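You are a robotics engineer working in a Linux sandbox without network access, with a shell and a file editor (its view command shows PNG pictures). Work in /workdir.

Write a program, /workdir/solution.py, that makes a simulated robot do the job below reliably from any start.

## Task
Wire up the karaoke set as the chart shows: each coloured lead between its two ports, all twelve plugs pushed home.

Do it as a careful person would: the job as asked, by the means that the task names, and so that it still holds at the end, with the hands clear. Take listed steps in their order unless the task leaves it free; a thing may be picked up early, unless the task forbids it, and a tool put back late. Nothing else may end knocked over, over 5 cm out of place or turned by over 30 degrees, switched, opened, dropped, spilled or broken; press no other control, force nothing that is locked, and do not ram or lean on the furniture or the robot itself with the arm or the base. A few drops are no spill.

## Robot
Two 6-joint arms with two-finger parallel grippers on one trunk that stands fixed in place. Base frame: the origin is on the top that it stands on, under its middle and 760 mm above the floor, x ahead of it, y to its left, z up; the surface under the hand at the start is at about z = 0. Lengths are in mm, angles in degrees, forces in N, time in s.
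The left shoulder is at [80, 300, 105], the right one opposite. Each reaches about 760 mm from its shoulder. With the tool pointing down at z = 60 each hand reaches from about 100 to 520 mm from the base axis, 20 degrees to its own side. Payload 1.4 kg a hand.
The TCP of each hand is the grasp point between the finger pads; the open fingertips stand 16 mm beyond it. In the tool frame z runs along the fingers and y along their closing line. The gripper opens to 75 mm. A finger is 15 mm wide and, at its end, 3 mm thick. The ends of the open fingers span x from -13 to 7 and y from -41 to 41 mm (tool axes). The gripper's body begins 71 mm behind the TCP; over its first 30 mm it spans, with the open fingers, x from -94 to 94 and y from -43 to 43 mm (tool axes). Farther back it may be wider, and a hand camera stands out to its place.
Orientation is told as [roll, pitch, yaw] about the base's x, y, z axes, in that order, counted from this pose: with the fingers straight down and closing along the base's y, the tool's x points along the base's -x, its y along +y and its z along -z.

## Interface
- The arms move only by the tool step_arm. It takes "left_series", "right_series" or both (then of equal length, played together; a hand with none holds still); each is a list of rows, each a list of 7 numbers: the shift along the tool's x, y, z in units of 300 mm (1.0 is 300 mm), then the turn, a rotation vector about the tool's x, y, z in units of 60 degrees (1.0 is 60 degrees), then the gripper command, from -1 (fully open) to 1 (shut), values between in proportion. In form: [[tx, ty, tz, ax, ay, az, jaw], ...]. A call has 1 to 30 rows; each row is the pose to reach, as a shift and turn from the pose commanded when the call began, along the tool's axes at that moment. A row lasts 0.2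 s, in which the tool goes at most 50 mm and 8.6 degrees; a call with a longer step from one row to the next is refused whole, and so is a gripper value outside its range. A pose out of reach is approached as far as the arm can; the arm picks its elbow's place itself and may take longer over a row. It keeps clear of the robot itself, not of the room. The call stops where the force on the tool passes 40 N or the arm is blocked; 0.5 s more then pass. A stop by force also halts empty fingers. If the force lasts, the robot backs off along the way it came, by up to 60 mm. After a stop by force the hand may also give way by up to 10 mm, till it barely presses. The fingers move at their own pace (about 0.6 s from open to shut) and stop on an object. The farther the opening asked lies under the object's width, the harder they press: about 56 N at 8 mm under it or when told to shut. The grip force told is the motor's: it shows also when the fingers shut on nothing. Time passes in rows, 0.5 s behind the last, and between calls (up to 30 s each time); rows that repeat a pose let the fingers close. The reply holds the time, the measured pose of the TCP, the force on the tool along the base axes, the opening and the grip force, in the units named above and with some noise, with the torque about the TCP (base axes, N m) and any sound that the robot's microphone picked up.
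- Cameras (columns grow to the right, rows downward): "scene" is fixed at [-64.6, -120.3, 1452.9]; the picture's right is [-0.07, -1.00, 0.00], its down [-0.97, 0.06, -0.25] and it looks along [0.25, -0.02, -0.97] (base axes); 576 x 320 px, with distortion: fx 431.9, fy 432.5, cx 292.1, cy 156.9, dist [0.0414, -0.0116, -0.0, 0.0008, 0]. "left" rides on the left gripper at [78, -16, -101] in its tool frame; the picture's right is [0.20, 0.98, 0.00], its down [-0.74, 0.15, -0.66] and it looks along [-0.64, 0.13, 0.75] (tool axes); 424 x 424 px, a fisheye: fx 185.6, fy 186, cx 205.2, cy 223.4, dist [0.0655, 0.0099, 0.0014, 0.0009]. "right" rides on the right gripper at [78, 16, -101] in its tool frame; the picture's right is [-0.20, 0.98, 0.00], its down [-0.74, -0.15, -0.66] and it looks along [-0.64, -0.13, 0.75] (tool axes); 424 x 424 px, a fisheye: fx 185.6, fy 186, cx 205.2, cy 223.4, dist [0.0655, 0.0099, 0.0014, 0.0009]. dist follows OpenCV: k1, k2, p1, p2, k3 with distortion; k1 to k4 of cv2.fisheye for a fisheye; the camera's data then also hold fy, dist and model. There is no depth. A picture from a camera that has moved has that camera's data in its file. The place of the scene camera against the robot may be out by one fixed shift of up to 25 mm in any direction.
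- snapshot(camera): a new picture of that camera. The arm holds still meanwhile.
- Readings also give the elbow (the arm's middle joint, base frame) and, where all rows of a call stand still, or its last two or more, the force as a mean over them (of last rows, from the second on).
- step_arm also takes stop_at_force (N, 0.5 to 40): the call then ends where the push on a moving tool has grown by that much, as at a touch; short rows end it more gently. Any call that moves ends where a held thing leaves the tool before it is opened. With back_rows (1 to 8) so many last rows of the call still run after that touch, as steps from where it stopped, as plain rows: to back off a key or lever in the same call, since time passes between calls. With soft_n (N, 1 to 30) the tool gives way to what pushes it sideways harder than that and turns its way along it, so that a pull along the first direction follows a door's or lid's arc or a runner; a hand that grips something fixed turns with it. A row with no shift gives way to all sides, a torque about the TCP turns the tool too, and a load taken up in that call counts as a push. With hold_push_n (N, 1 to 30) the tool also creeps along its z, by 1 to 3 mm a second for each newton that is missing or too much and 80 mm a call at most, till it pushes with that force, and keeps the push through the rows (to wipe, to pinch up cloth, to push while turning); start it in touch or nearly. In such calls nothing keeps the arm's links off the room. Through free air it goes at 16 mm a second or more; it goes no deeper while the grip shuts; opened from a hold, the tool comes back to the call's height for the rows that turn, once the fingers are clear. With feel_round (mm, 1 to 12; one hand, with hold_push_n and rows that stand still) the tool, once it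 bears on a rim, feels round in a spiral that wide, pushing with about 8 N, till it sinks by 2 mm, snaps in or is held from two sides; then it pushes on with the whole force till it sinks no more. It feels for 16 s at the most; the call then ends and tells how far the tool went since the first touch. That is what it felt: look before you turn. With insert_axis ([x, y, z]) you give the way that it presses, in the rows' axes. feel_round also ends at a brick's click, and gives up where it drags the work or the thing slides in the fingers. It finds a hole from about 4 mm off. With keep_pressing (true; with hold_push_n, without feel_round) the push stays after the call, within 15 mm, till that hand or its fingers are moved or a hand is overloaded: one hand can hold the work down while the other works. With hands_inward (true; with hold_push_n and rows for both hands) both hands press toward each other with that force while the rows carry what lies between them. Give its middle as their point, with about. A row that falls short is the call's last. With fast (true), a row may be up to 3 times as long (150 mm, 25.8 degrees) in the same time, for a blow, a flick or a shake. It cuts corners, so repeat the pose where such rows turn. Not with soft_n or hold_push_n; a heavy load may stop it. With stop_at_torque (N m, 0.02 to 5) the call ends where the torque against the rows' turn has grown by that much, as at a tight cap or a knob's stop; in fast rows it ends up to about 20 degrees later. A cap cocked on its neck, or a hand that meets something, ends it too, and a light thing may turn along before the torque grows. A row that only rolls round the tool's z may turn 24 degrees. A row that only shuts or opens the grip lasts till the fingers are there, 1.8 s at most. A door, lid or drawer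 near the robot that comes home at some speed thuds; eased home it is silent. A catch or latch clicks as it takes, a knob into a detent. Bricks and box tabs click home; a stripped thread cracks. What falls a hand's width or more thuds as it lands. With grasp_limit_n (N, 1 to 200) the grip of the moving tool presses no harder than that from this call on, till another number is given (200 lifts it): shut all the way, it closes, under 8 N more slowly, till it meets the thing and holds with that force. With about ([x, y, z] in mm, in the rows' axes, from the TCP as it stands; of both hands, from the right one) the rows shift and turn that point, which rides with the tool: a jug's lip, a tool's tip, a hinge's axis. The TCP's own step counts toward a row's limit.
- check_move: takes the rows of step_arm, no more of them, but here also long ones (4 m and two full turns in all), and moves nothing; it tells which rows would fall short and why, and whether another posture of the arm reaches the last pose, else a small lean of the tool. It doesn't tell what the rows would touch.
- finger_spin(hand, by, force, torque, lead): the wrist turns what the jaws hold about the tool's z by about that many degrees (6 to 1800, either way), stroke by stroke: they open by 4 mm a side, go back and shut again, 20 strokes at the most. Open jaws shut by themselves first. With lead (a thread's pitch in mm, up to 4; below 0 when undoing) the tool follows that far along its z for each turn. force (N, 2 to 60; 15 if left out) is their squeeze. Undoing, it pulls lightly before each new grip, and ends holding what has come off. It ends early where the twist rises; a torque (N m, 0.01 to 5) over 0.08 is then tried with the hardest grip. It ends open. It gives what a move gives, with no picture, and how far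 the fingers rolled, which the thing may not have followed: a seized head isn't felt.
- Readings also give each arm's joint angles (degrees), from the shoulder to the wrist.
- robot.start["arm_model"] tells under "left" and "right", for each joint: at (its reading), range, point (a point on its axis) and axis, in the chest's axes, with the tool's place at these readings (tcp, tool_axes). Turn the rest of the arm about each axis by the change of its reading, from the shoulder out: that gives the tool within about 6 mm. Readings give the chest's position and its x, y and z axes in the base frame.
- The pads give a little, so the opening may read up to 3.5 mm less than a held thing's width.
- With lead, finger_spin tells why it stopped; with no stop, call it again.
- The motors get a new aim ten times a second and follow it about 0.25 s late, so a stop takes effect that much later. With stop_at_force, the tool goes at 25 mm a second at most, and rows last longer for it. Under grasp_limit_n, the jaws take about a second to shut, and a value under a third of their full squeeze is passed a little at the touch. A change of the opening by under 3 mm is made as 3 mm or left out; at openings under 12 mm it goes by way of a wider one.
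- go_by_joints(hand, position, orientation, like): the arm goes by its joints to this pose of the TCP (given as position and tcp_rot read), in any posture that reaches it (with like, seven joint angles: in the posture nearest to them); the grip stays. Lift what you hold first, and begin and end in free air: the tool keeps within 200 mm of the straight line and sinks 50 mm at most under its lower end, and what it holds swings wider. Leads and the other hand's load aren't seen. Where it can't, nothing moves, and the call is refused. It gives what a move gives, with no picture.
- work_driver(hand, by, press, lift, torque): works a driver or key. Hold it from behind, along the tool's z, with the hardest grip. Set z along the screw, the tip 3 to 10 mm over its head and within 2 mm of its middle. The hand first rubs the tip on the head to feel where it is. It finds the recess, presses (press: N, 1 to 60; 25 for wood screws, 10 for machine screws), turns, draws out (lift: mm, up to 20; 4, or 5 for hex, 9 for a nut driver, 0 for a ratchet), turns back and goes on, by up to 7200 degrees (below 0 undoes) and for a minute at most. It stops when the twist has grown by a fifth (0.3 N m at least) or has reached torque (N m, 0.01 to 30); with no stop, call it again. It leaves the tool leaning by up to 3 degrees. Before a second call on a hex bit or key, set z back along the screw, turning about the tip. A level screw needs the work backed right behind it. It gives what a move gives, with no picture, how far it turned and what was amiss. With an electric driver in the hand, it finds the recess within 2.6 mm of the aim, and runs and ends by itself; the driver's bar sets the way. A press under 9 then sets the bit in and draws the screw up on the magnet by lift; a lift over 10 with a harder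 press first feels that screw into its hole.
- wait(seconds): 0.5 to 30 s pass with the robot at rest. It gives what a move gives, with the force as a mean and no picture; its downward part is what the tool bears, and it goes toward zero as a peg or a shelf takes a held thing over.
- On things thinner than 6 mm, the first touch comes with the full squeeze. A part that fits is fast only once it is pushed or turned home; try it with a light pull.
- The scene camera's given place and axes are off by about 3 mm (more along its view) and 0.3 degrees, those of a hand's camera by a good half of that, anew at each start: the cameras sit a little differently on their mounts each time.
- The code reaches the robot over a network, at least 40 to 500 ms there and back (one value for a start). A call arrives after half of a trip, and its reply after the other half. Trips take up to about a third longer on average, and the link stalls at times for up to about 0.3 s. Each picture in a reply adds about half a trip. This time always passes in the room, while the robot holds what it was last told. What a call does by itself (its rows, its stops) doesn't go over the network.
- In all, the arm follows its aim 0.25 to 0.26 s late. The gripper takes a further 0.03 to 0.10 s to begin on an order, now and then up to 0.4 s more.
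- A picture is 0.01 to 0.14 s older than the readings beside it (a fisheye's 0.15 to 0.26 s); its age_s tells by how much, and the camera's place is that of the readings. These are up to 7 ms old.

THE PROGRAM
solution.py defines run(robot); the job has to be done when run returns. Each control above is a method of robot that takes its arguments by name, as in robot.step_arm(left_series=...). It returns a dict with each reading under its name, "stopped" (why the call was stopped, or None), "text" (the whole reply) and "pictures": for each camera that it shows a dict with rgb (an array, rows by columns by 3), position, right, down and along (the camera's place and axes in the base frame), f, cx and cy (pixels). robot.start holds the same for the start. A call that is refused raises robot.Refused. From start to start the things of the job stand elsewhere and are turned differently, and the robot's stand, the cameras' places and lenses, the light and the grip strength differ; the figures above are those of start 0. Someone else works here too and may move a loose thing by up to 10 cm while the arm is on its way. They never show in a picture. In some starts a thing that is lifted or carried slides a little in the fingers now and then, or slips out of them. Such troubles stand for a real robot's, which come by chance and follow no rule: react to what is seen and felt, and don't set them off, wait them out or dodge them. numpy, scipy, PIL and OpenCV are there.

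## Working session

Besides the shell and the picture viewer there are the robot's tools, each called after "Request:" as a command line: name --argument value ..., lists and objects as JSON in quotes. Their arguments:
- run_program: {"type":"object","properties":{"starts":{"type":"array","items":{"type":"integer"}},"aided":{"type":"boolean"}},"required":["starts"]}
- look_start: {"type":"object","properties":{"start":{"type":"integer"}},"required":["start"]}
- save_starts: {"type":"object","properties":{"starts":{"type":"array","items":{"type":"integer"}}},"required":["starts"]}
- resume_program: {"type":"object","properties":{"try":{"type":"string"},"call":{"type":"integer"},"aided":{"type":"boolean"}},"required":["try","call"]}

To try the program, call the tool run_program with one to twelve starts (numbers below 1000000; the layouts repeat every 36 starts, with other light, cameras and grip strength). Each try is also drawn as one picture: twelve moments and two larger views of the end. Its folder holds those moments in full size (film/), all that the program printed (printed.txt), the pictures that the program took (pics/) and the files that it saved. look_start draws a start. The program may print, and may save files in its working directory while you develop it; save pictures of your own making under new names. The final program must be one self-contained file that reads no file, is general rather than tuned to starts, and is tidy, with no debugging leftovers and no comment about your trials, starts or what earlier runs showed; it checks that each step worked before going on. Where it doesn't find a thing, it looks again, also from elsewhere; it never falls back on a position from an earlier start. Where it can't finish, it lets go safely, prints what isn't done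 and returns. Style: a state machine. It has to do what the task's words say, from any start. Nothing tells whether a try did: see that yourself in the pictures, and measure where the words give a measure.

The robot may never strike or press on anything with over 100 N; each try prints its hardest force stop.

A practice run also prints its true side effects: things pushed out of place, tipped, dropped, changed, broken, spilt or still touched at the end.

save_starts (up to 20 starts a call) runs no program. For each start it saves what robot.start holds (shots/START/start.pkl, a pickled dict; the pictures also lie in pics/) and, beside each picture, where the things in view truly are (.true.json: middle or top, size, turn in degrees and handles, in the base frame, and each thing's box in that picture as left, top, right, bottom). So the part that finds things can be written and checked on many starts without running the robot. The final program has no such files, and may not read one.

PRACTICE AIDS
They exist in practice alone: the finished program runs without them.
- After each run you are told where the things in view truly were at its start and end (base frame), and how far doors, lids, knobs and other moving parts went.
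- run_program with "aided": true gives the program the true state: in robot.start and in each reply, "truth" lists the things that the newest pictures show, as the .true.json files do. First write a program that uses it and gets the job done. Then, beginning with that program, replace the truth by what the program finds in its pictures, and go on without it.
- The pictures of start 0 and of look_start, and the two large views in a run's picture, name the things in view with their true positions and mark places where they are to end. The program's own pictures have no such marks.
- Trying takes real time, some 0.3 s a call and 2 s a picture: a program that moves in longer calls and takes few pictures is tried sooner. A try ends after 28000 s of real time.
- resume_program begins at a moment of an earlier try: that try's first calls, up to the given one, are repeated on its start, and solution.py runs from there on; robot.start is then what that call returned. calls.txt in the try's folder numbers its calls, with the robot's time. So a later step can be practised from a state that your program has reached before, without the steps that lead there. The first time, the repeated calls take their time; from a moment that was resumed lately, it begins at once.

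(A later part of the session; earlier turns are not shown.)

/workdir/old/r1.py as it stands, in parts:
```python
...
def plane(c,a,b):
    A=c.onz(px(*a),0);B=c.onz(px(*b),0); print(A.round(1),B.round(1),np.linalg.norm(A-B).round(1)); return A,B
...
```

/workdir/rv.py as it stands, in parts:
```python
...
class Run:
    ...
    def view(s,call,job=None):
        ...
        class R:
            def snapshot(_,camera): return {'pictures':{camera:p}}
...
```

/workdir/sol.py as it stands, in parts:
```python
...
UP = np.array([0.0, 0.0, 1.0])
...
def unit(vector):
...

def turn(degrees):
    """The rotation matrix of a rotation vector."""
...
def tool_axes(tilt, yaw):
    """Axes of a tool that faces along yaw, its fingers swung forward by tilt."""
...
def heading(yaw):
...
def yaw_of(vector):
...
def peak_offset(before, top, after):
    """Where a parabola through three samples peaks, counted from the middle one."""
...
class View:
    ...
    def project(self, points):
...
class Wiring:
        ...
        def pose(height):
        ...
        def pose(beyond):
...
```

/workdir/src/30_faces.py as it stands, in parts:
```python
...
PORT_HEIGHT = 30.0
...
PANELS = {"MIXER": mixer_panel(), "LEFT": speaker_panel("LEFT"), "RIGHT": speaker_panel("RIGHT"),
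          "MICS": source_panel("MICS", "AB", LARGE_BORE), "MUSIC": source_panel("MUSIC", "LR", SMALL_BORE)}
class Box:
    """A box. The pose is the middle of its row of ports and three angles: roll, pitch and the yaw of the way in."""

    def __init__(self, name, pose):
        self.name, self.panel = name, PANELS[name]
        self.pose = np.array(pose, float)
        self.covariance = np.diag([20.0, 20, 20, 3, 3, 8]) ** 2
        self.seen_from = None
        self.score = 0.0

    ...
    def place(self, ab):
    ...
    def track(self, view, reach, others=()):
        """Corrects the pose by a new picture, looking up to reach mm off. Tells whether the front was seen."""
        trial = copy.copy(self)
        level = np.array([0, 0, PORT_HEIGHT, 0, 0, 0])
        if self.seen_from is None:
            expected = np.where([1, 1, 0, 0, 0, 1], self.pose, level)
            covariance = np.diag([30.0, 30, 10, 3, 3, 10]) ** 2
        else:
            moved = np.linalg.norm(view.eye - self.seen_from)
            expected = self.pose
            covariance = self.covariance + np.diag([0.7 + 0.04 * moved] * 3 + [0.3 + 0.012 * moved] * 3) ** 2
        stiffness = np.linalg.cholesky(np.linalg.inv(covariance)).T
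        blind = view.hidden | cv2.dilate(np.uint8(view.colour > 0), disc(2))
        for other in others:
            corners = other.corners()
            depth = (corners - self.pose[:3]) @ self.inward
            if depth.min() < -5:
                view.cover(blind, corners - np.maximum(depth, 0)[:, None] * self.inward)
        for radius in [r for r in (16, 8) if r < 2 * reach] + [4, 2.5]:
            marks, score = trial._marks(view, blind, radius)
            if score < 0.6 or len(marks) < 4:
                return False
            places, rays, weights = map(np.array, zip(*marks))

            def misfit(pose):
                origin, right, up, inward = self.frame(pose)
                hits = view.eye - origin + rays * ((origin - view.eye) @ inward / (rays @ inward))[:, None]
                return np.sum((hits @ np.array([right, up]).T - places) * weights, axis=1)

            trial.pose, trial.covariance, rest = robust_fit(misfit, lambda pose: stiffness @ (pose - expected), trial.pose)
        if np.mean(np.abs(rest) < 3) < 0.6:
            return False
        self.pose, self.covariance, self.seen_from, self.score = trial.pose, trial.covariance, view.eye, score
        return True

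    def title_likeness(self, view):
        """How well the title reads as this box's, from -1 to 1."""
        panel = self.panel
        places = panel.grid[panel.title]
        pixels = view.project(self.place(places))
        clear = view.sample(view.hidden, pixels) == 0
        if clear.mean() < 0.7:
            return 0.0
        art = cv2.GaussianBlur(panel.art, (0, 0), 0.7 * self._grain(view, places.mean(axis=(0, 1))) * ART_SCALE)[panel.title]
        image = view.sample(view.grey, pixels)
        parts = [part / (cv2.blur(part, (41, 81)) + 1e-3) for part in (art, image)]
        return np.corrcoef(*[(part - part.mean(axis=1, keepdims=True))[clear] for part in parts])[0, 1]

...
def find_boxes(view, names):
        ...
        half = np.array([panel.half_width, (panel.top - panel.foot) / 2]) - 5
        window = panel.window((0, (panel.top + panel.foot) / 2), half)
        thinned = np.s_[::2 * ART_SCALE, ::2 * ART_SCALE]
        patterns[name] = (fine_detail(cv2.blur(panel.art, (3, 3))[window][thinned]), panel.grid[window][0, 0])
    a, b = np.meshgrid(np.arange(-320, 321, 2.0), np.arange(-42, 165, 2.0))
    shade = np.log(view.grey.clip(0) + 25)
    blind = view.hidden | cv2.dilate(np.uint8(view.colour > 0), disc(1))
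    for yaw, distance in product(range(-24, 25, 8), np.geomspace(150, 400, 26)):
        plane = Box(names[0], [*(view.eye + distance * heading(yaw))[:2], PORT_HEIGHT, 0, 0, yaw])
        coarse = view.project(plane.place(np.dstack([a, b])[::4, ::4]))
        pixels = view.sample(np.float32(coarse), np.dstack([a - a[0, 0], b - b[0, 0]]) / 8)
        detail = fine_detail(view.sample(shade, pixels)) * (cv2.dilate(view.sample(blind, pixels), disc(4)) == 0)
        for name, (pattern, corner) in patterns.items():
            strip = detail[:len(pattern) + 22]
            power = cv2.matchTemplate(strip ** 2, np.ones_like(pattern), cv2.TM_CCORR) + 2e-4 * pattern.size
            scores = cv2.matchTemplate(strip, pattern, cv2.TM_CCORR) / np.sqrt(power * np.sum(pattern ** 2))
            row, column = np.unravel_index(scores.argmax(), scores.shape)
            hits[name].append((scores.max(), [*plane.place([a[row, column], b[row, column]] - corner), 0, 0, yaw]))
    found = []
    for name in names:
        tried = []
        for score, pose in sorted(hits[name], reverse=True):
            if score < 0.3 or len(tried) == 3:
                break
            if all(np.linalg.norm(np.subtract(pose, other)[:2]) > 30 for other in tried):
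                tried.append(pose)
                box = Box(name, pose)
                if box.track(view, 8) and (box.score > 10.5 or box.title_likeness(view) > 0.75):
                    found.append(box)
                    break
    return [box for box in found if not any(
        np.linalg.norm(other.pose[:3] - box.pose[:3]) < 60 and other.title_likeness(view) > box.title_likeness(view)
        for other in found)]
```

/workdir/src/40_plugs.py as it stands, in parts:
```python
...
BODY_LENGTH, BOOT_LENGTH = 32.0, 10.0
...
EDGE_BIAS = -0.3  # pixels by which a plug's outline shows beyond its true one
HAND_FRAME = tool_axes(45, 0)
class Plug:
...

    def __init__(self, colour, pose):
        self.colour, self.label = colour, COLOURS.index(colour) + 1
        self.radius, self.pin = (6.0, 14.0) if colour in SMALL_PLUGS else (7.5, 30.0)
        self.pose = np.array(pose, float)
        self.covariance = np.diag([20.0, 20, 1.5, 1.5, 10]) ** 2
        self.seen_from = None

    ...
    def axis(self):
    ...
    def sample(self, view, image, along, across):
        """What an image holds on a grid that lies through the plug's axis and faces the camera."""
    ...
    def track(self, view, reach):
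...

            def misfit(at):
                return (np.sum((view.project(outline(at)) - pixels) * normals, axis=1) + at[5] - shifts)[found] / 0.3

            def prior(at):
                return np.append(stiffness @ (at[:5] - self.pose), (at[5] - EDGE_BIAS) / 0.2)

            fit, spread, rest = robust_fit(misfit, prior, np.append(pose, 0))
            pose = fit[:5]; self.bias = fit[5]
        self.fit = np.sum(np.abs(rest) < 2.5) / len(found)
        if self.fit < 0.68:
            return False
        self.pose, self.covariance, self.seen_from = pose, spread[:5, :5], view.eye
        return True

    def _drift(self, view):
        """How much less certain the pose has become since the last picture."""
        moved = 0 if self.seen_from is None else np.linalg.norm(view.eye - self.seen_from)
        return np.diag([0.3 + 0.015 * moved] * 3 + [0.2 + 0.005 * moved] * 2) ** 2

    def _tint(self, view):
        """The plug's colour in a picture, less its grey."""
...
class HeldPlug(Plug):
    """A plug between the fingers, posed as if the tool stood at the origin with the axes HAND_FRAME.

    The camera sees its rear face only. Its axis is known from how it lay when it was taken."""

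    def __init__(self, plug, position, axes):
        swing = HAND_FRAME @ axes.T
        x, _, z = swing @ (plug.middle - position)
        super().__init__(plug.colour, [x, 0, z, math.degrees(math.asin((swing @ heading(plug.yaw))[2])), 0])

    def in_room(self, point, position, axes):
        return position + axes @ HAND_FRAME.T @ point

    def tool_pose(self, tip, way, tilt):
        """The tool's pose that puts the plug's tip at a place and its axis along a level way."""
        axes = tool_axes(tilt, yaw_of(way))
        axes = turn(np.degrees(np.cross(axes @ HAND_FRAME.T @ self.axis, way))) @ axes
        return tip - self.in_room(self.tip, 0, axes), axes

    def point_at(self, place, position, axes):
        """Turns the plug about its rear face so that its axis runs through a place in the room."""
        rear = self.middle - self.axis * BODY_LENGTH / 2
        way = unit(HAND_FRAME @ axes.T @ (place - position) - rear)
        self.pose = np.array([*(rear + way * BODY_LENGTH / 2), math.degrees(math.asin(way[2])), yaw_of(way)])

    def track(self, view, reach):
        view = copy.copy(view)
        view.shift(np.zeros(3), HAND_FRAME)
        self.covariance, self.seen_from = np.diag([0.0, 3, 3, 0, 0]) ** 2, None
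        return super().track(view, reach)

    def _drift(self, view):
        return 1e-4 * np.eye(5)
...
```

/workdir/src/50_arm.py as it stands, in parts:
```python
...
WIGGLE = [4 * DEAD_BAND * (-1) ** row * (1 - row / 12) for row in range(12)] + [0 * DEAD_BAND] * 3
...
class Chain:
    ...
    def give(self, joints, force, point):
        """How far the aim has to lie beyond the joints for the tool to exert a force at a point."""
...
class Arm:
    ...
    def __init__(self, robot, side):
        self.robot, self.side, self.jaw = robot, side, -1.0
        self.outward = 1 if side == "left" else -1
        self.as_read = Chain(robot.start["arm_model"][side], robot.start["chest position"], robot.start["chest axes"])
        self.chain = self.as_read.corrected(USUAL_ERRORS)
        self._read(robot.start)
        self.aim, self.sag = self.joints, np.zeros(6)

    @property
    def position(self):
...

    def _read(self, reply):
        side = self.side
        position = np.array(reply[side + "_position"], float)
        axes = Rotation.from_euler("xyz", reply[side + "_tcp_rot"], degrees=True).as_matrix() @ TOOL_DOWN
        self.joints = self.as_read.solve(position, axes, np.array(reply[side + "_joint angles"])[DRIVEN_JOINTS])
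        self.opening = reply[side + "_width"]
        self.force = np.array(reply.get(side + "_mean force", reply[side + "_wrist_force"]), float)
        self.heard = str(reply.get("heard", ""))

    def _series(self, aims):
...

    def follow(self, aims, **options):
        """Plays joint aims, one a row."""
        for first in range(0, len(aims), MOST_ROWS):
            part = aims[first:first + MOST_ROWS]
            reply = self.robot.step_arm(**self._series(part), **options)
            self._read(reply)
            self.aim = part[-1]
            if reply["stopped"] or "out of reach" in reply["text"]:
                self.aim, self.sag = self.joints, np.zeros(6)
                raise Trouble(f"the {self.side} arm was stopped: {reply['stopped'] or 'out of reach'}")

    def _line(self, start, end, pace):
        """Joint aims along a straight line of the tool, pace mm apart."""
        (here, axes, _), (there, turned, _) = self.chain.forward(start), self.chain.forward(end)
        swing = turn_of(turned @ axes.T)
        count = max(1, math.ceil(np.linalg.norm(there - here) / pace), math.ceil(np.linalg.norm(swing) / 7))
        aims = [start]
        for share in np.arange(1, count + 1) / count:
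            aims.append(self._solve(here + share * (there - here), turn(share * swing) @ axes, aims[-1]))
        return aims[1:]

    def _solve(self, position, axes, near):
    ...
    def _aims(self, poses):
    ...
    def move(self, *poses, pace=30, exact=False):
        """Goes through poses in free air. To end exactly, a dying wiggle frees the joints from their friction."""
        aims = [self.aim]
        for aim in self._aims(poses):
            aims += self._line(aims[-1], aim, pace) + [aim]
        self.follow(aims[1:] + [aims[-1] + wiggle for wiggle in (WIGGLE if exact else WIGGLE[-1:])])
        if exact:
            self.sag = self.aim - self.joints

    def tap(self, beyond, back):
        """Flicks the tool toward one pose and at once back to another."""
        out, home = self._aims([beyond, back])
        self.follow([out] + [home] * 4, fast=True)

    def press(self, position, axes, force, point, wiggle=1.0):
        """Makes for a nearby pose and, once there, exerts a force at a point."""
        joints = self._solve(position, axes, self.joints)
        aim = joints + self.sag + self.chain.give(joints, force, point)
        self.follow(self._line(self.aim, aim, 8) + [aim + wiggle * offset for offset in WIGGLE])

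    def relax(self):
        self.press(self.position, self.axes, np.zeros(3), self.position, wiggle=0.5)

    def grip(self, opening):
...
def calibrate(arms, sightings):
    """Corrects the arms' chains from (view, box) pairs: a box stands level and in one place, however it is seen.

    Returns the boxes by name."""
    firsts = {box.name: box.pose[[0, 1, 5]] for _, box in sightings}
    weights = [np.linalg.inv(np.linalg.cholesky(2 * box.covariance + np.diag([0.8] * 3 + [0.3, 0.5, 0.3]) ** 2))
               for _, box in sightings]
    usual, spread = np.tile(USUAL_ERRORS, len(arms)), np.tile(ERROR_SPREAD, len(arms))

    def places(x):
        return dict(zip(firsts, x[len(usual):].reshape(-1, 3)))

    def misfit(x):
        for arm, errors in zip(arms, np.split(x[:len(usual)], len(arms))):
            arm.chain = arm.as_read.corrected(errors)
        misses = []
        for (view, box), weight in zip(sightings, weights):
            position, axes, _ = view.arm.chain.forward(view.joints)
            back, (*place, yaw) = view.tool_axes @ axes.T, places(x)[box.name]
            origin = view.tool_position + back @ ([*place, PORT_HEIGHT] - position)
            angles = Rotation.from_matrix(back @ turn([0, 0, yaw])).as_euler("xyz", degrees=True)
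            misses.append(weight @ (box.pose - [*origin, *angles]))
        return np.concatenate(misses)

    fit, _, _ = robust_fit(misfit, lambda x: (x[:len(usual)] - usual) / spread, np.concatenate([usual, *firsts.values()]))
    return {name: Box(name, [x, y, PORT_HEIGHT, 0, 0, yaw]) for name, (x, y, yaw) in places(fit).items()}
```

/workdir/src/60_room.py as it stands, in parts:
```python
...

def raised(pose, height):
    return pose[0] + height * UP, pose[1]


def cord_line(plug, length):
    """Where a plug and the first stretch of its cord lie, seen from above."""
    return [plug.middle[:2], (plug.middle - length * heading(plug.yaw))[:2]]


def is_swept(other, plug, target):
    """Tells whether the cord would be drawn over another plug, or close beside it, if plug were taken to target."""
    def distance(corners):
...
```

```bash
cd /workdir && cp -r src old/src_v1 && python3 - <<'E'
import re
def sub(path,old,new,count=1):
    s=open(path).read(); assert old in s,(path,old[:60]); open(path,'w').write(s.replace(old,new,count))
F='src/30_faces.py'
sub(F,'''    def __init__(self, name, pose):
        self.name, self.panel = name, PANELS[name]
        self.pose = np.array(pose, float)
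        self.covariance = np.diag([20.0, 20, 20, 3, 3, 8]) ** 2
''','''    def __init__(self, name, place, yaw, spread=(15, 15, 2, 1.5, 1.5, 5)):
        self.name, self.panel = name, PANELS[name]
        self.pose = np.array([*place[:2], PORT_HEIGHT, 0, 0, yaw], float)
        self.covariance = np.diag(spread) ** 2.0
''')
sub(F,'''        level = np.array([0, 0, PORT_HEIGHT, 0, 0, 0])
        if self.seen_from is None:
            expected = np.where([1, 1, 0, 0, 0, 1], self.pose, level)
            covariance = np.diag([30.0, 30, 10, 3, 3, 10]) ** 2
        else:
            moved = np.linalg.norm(view.eye - self.seen_from)
            expected = self.pose
            covariance = self.covariance + np.diag([0.7 + 0.04 * moved] * 3 + [0.3 + 0.012 * moved] * 3) ** 2
''','''        moved = 0 if self.seen_from is None else np.linalg.norm(view.eye - self.seen_from)
        covariance = self.covariance + np.diag([0.7 + 0.04 * moved] * 3 + [0.3 + 0.012 * moved] * 3) ** 2
''')
sub(F,'''            if score < 0.6 or len(marks) < 4:''','''            if len(marks) < 4 or (score < 0.6 and (radius > 4 or self.seen_from is None)):''')
sub(F,'''stiffness @ (pose - expected), trial.pose)''','''stiffness @ (pose - self.pose), trial.pose)''')
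sub(F,'''    def title_likeness(self, view):''','''    def is_in_plain_view(self, view):
        sight = self.pose[:3] - view.eye
        hidden = view.sample(view.hidden, view.project(self.place(self.panel.grid[::20, ::20])))
        return np.linalg.norm(sight) < 330 and unit(sight) @ self.inward > 0.6 and hidden.mean() < 0.3

    def title_likeness(self, view):''')
sub(F,'''        plane = Box(names[0], [*(view.eye + distance * heading(yaw))[:2], PORT_HEIGHT, 0, 0, yaw])''','''        plane = Box(names[0], view.eye + distance * heading(yaw), yaw)''')
sub(F,'''            hits[name].append((scores.max(), [*plane.place([a[row, column], b[row, column]] - corner), 0, 0, yaw]))''',
'''            hits[name].append((scores.max(), yaw, list(plane.place([a[row, column], b[row, column]] - corner)[:2])))''')
sub(F,'''        for score, pose in sorted(hits[name], reverse=True):''','''        for score, yaw, place in sorted(hits[name], reverse=True):''')
sub(F,'''            if all(np.linalg.norm(np.subtract(pose, other)[:2]) > 30 for other in tried):
                tried.append(pose)
                box = Box(name, pose)
''','''            if all(math.dist(place, other) > 30 for other in tried):
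                tried.append(place)
                box = Box(name, place, yaw, spread=(30, 30, 10, 3, 3, 10))
''')
F='src/40_plugs.py'
sub(F,'''    def __init__(self, colour, pose):
        self.colour, self.label''','''    LEAST_FIT = 0.68  # the share of the outline that has to show in a picture

    def __init__(self, colour, pose):
        self.colour, self.label''')
sub(F,'''            pose = fit[:5]; self.bias = fit[5]
        self.fit = np.sum(np.abs(rest) < 2.5) / len(found)
        if self.fit < 0.68:
''','''            pose = fit[:5]
        if np.sum(np.abs(rest) < 2.5) < self.LEAST_FIT * len(found):
''')
sub(F,'''    def _drift(self, view):
        """How much less''','''    def colour_end(self, view, starts, way, steps):
        """How far along a way from some points the plug's colour fades most steeply, and how steeply."""
        tint = self._tint(view)
        pixels = view.project(np.array(starts)[:, None] + steps[:, None] * way)
        fading = -np.gradient(np.mean(view.sample(view.rgb, pixels) @ tint, axis=0), steps) / (tint @ tint + 1e-9)
        best = 1 + int(np.argmax(fading[1:-1]))
        return steps[best] + (steps[1] - steps[0]) * peak_offset(*fading[best - 1:best + 2]), fading[best]

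    def _drift(self, view):
        """How much less''')
sub(F,'''    The camera sees its rear face only. Its axis is known from how it lay when it was taken."""

    def __init__(self, plug, position, axes):
''','''    The camera sees its rear face and, just above that, the top of its front end."""

    LEAST_FIT = 0.45

    def __init__(self, plug, position, axes):
''')
sub(F,'''[2])), 0])

    def in_room''','''[2])), 0])
        self.guided = False

    @property
    def rear(self):
        return self.middle - self.axis * BODY_LENGTH / 2

    def in_room''')
sub(F,'''    def tool_pose(self, tip, way, tilt):
        """The tool's pose that puts the plug's tip at a place and its axis along a level way."""
        axes = tool_axes(tilt, yaw_of(way))
        axes = turn(np.degrees(np.cross(axes @ HAND_FRAME.T @ self.axis, way))) @ axes
''','''    def tool_pose(self, tip, way, roll):
        """The tool's pose that puts the plug's tip at a place and its axis along a level way, rolled about that."""
        axes = turn(roll * way) @ turn([0, 0, yaw_of(way)]) @ turn([0, self.pose[3], 0]) @ turn([0, 0, -self.yaw]) @ HAND_FRAME
''')
sub(F,'''        """Turns the plug about its rear face so that its axis runs through a place in the room."""
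        rear = self.middle - self.axis * BODY_LENGTH / 2
        way = unit(HAND_FRAME @ axes.T @ (place - position) - rear)
        self.pose = np.array([*(rear + way * BODY_LENGTH / 2), math.degrees(math.asin(way[2])), yaw_of(way)])
''','''        """Notes that the pin runs through a hole at a place in the room."""
        way = unit(HAND_FRAME @ axes.T @ (place - position) - self.rear)
        self._swing(math.degrees(math.asin(way[2])), yaw_of(way))
        self.guided = True
''')
sub(F,'''        return super().track(view, reach)

''','''        if not super().track(view, reach):
            return False
        starts = [self.rear + [BODY_LENGTH, aside, self.radius] for aside in (-1.5, 0, 1.5)]
        rise, sharpness = self.colour_end(view, starts, UP, np.arange(-9, 5, 0.25))
        if sharpness > 0.2 and not self.guided:
            self._swing((self.pose[3] + math.degrees((rise + EDGE_BIAS) / BODY_LENGTH)) / 2, self.yaw)
        return True

    def _swing(self, pitch, yaw):
        rear = self.rear
        self.pose[3:] = pitch, yaw
        self.pose[:3] = rear + self.axis * BODY_LENGTH / 2

''')
F='src/50_arm.py'
sub(F,'''        aims = [self.aim]
        for aim in self._aims(poses):
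            aims += self._line(aims[-1], aim, pace) + [aim]
        self.follow(aims[1:] + [aims[-1] + wiggle for wiggle in (WIGGLE if exact else WIGGLE[-1:])])
        if exact:
            self.sag = self.aim - self.joints

    def tap(self, beyond, back):
        """Flicks the tool toward one pose and at once back to another."""
        out, home = self._aims([beyond, back])
        self.follow([out] + [home] * 4, fast=True)

    def press(self, position, axes, force, point, wiggle=1.0):
        """Makes for a nearby pose and, once there, exerts a force at a point."""
        joints = self._solve(position, axes, self.joints)
        aim = joints + self.sag + self.chain.give(joints, force, point)
        self.follow(self._line(self.aim, aim, 8) + [aim + wiggle * offset for offset in WIGGLE])

    def relax(self):
        self.press(self.position, self.axes, np.zeros(3), self.position, wiggle=0.5)
''','''        aims = [self.aim]
        for aim in self._aims(poses):
            if np.abs(aim - aims[-1]).max() > 1e-3:
                aims += self._line(aims[-1], aim, pace) + [aim]
        self.follow(aims[1:] + [aims[-1] + wiggle for wiggle in (WIGGLE if exact else WIGGLE[-1:])])
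        if exact:
            news = min(1.0, 0.5 + np.linalg.norm(self.aim - self.sag_aim) / 20)
            self.sag, self.sag_aim = self.sag + news * (self.aim - self.joints - self.sag), self.aim

    def press(self, poses, force=(0, 0, 0), point=(0, 0, 0), wiggle=0.0):
        """Makes for nearby poses, one after the other, and exerts a force at a point once it is there."""
        aims = [self.aim]
        for aim in self._aims(poses):
            aims += self._line(aims[-1], aim + self.chain.give(aim - self.sag, force, point), 30)
        self.follow(aims[1:] + [aims[-1] + wiggle * offset for offset in (WIGGLE if wiggle else WIGGLE[-2:])])
''')
sub(F,'''math.ceil(np.linalg.norm(swing) / 7))''','''math.ceil(np.linalg.norm(swing) / 7.8))''')
sub(F,'''        self.aim, self.sag = self.joints, np.zeros(6)

    @property''','''        self._start_afresh()

    @property''')
sub(F,'''    def _read(self, reply):''','''    def _start_afresh(self):
        """Notes that the aim is where the arm is, and that the sag under the aim is yet to be measured."""
        self.aim, self.sag, self.sag_aim = self.joints, np.zeros(6), np.zeros(6)

    def _read(self, reply):''')
sub(F,'''        self.force = np.array(reply.get(side + "_mean force", reply[side + "_wrist_force"]), float)
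        self.heard = str(reply.get("heard", ""))
''','''        self.snaps += "snap" in str(reply.get("heard"))
''')
sub(F,'''self.robot, self.side, self.jaw = robot, side, -1.0''','''self.robot, self.side, self.jaw, self.snaps = robot, side, -1.0, 0''')
sub(F,'''    def follow(self, aims, **options):''','''    def follow(self, aims):''')
sub(F,'''(**self._series(part), **options)''','''(**self._series(part))''')
sub(F,'''                self.aim, self.sag = self.joints, np.zeros(6)
                raise''','''                self._start_afresh()
                raise''')
sub(F,'''Box(name, [x, y, PORT_HEIGHT, 0, 0, yaw]) for name, (x, y, yaw) in places(fit).items()}''','''Box(name, place, place[2]) for name, place in places(fit).items()}''')
F='src/60_room.py'
sub(F,'''def raised(pose, height):
    return pose[0] + height * UP, pose[1]
''','''def raised(pose, height):
    """A pose shifted upward, or the way that is upward to the hand if that is rolled."""
    position, axes = pose
    return position + height * unit(UP - axes[2, 1] * axes[:, 1]), axes


def rolled(pose, plug, roll):
    """A pose turned about a plug's axis."""
    swing = turn(roll * plug.axis)
    return plug.middle + swing @ (pose[0] - plug.middle), swing @ pose[1]
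''')
E
grep -n "give(\|np.cross(point" src/50_arm.py
```

```text
60:    def give(self, joints, force, point):
63:        return np.degrees(jacobian.T @ np.concatenate([force, np.cross(point - position, force) / 1000]) / JOINT_STIFFNESS)
164:            aims += self._line(aims[-1], aim + self.chain.give(aim - self.sag, force, point), 30)
```

```bash
cd /workdir && ls && wc -l src/*.py && cat build.sh && cat src/00_head.py src/10_geometry.py src/20_view.py
```

```text
ba18.pkl
build.sh
cam.py
col.py
data.py
dev.py
devlog.py
dv.py
fitfont.py
h3.py
kin.py
m18.py
mk.sh
mm.py
mont.py
obs_005_start18.pkl
obs_005_start25.pkl
obs_005_start9.pkl
old
open_left.npy
open_right.npy
ortho.py
ov.py
pics
q.py
runs
rv.py
sharp.py
shots
sol.py
solution.py
src
st.py
st032.pkl
start0
t1.py
t10.py
t2.py
t3.py
t4.py
t5.py
t6.py
t7.py
t8.py
t9.py
tex.pkl
tex.py
tt.sh
up.py
v
vis0.py
x1.py
xarm.py
xd2.py
xdo.py
xh.py
xlib.py
    9 src/00_head.py
   68 src/10_geometry.py
   92 src/20_view.py
  320 src/30_faces.py
  266 src/40_plugs.py
  206 src/50_arm.py
  130 src/60_room.py
  549 src/70_job.py
 1640 total
#!/bin/bash
# build.sh [extra files...] : sol.py = the modules; solution.py = sol.py + extras
cd /workdir; cat src/*.py > sol.py; cat sol.py "$@" > solution.py
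"""Wires up the karaoke set."""
import copy
import math
from itertools import product

import cv2
import numpy as np
from scipy.spatial.transform import Rotation

# ---------------------------------------------------------------- geometry

UP = np.array([0.0, 0.0, 1.0])
TOOL_DOWN = np.diag([-1.0, 1.0, -1.0])


def unit(vector):
    return vector / np.linalg.norm(vector, axis=-1, keepdims=True)


def turn(degrees):
    """The rotation matrix of a rotation vector."""
    return Rotation.from_rotvec(np.array(degrees, float), degrees=True).as_matrix()


def turn_of(matrix):
    """The rotation vector of a rotation matrix."""
    return Rotation.from_matrix(matrix).as_rotvec(degrees=True)


def tool_axes(tilt, yaw):
    """Axes of a tool that faces along yaw, its fingers swung forward by tilt."""
    return turn([0, 0, yaw]) @ turn([0, -tilt, 0]) @ TOOL_DOWN


def heading(yaw):
    return np.array([math.cos(math.radians(yaw)), math.sin(math.radians(yaw)), 0.0])


def yaw_of(vector):
    return math.degrees(math.atan2(vector[1], vector[0]))


def between(corners, count=5):
    """The corners of a convex body together with points on all lines between them."""
    corners = np.array(corners, float)
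    share = np.linspace(0, 1, count)[:, None, None, None]
    return (corners[:, None] * share + corners[None] * (1 - share)).reshape(-1, 3)


def disc(radius):
    return cv2.getStructuringElement(cv2.MORPH_ELLIPSE, (2 * radius + 1, 2 * radius + 1))


def peak_offset(before, top, after):
    """Where a parabola through three samples peaks, counted from the middle one."""
    return (before - after) / min(2 * (before - 2 * top + after), -1e-9)


def robust_fit(misfit, prior, start):
    """Minimises |misfit(x)|^2 + |prior(x)|^2, discounting outliers among the misfits.

    Returns x, its covariance and the misfits that remain."""
    x = np.array(start, float)
    steps = 1e-3 * np.eye(len(x))
    for scale in (12, 6, 3, 2, 2, 2):
        def stacked(at):
            return np.concatenate([misfit(at), prior(at)])

        rest, values = misfit(x), stacked(x)
        weight = np.ones(len(values))
        weight[:len(rest)] = 1 / (1 + (rest / scale) ** 2)
        slope = np.array([stacked(x + step) - values for step in steps]).T / 1e-3
        covariance = np.linalg.inv(slope.T @ (weight[:, None] * slope))
        x -= covariance @ slope.T @ (weight * values)
    return x, covariance, misfit(x)


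# ---------------------------------------------------------------- pictures

TABLE_TONE = np.array([140.0, 143.0, 128.0])
HUES = {"red": 3, "orange": 24, "yellow": 46, "green": 127, "blue": 220, "purple": 275}
LEAST_SATURATION = {"red": 0.45, "orange": 0.5, "yellow": 0.5, "green": 0.28, "blue": 0.38, "purple": 0.22}
COLOURS = list(HUES)
FINGER_PARTS = [
    [(5, 0, 17.5), (5, 3, 17.5), (-7, 0, 16), (-7, 3, 16), (4, 0, -7), (4, 9, -7), (-24, 0, -7), (-24, 4, -7)],
    [(4, 0, -7), (4, 9, -7), (-24, 0, -7), (-24, 4, -7), (5, 3, -52), (5, 25, -52), (-45, 0, -34),
     (-45, 8, -34), (5, 26, -68), (-60, 0, -45)],
]


class View:
    """A hand camera's picture, placed where the arm's readings say that it was taken."""

    def __init__(self, picture, position, axes, opening):
        self.tool_position, self.tool_axes = position, axes
        self.eye = np.array(picture["position"], float)
        left, _, right = np.linalg.svd(np.array([picture[name] for name in ("right", "down", "along")], float).T)
        self.axes = left @ right
        self.focal = np.array([picture["f"], picture["fy"]])
        self.centre = np.array([picture["cx"], picture["cy"]])
        self.lens = np.poly1d([*picture["dist"][::-1], 1.0])
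        rgb = np.asarray(picture["rgb"], np.float32)
        pixels = np.dstack(np.meshgrid(np.arange(rgb.shape[1]), np.arange(rgb.shape[0])))
        self.hidden = self._gripper_mask(pixels, opening)
        self.rgb = self._balanced(rgb, pixels)
        self.grey = self.rgb.mean(axis=2)
        self.colour = self._colour_labels()

    def shift(self, position, axes):
        """Places the picture anew, given a better pose of the tool."""
        swing = axes @ self.tool_axes.T
        self.eye, self.axes = position + swing @ (self.eye - self.tool_position), swing @ self.axes
        self.tool_position, self.tool_axes = position, axes

    def project(self, points):
        seen = (np.asarray(points, float) - self.eye) @ self.axes
        aside = np.hypot(seen[..., 0], seen[..., 1]) + 1e-9
        angle = np.arctan2(aside, seen[..., 2])
        return seen[..., :2] * (angle * self.lens(angle ** 2) / aside)[..., None] * self.focal + self.centre

    def ray(self, pixels):
        flat = (np.asarray(pixels, float) - self.centre) / self.focal
        radius = np.hypot(flat[..., 0], flat[..., 1]) + 1e-9
        angles = np.linspace(0, 1.8, 2000)
        angle = np.interp(radius, angles * self.lens(angles ** 2), angles)
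        seen = np.concatenate([flat * (np.sin(angle) / radius)[..., None], np.cos(angle)[..., None]], axis=-1)
        return seen @ self.axes.T

    @staticmethod
    def sample(image, pixels):
        smooth = image.dtype == np.float32
        return cv2.remap(image, pixels.astype(np.float32), None, cv2.INTER_CUBIC if smooth else cv2.INTER_NEAREST,
                         borderMode=cv2.BORDER_REPLICATE)

    def cover(self, mask, corners):
        """Paints the outline of a convex body into mask."""
        outline = cv2.convexHull(np.int32(np.round(self.project(between(corners)) * 8)))
        cv2.fillConvexPoly(mask, outline, 1, cv2.LINE_8, 3)

    def _gripper_mask(self, pixels, opening):
        """Marks the pixels that show the hand itself or lie outside the lens's circle."""
        mask = np.uint8(np.linalg.norm(pixels - self.centre, axis=2) > 1.21 * self.focal[0])
        mask[[0, -1]] = mask[:, [0, -1]] = 1
        half = max(38, opening / 2 + 20)
        parts = [(np.array(part) + [0, opening / 2, 0]) * [1, side, 1] for part in FINGER_PARTS for side in (1, -1)]
        parts.append(list(product((2, -94), (half, -half), (-65, -85))))
        parts.append(list(product((-14, -74), (32, -32), (-80, -220))))
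        for part in parts:
            self.cover(mask, self.tool_position + np.array(part) @ self.tool_axes.T)
        return cv2.dilate(mask, disc(2))

    def _balanced(self, rgb, pixels):
        """Takes out the camera's brightness and colour cast, going by the table top."""
        thinned = np.s_[::4, ::4]
        table = (self.ray(pixels[thinned])[..., 2] < -0.6) & (self.hidden[thinned] == 0)
        tones = rgb[thinned][table]
        tones = tones[tones.sum(axis=1) > 0.6 * np.percentile(tones.sum(axis=1), 70)]
        return rgb * np.float32(TABLE_TONE / np.maximum(np.median(tones, axis=0), 1))

    def _colour_labels(self):
        """Per pixel, 1 + the index of the lead colour that it shows, or 0."""
        hue, saturation, value = cv2.split(cv2.cvtColor(cv2.GaussianBlur(self.rgb, (0, 0), 0.6), cv2.COLOR_RGB2HSV))
        off = np.abs((hue[..., None] - np.float32(list(HUES.values())) + 180) % 360 - 180)
        nearest = off.argmin(axis=2)
        needed = np.array([LEAST_SATURATION[colour] for colour in COLOURS])[nearest]
        vivid = (saturation > needed) & (saturation * value > 18) & (off.min(axis=2) < 30)
        return np.uint8(np.where(vivid, nearest + 1, 0))
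```

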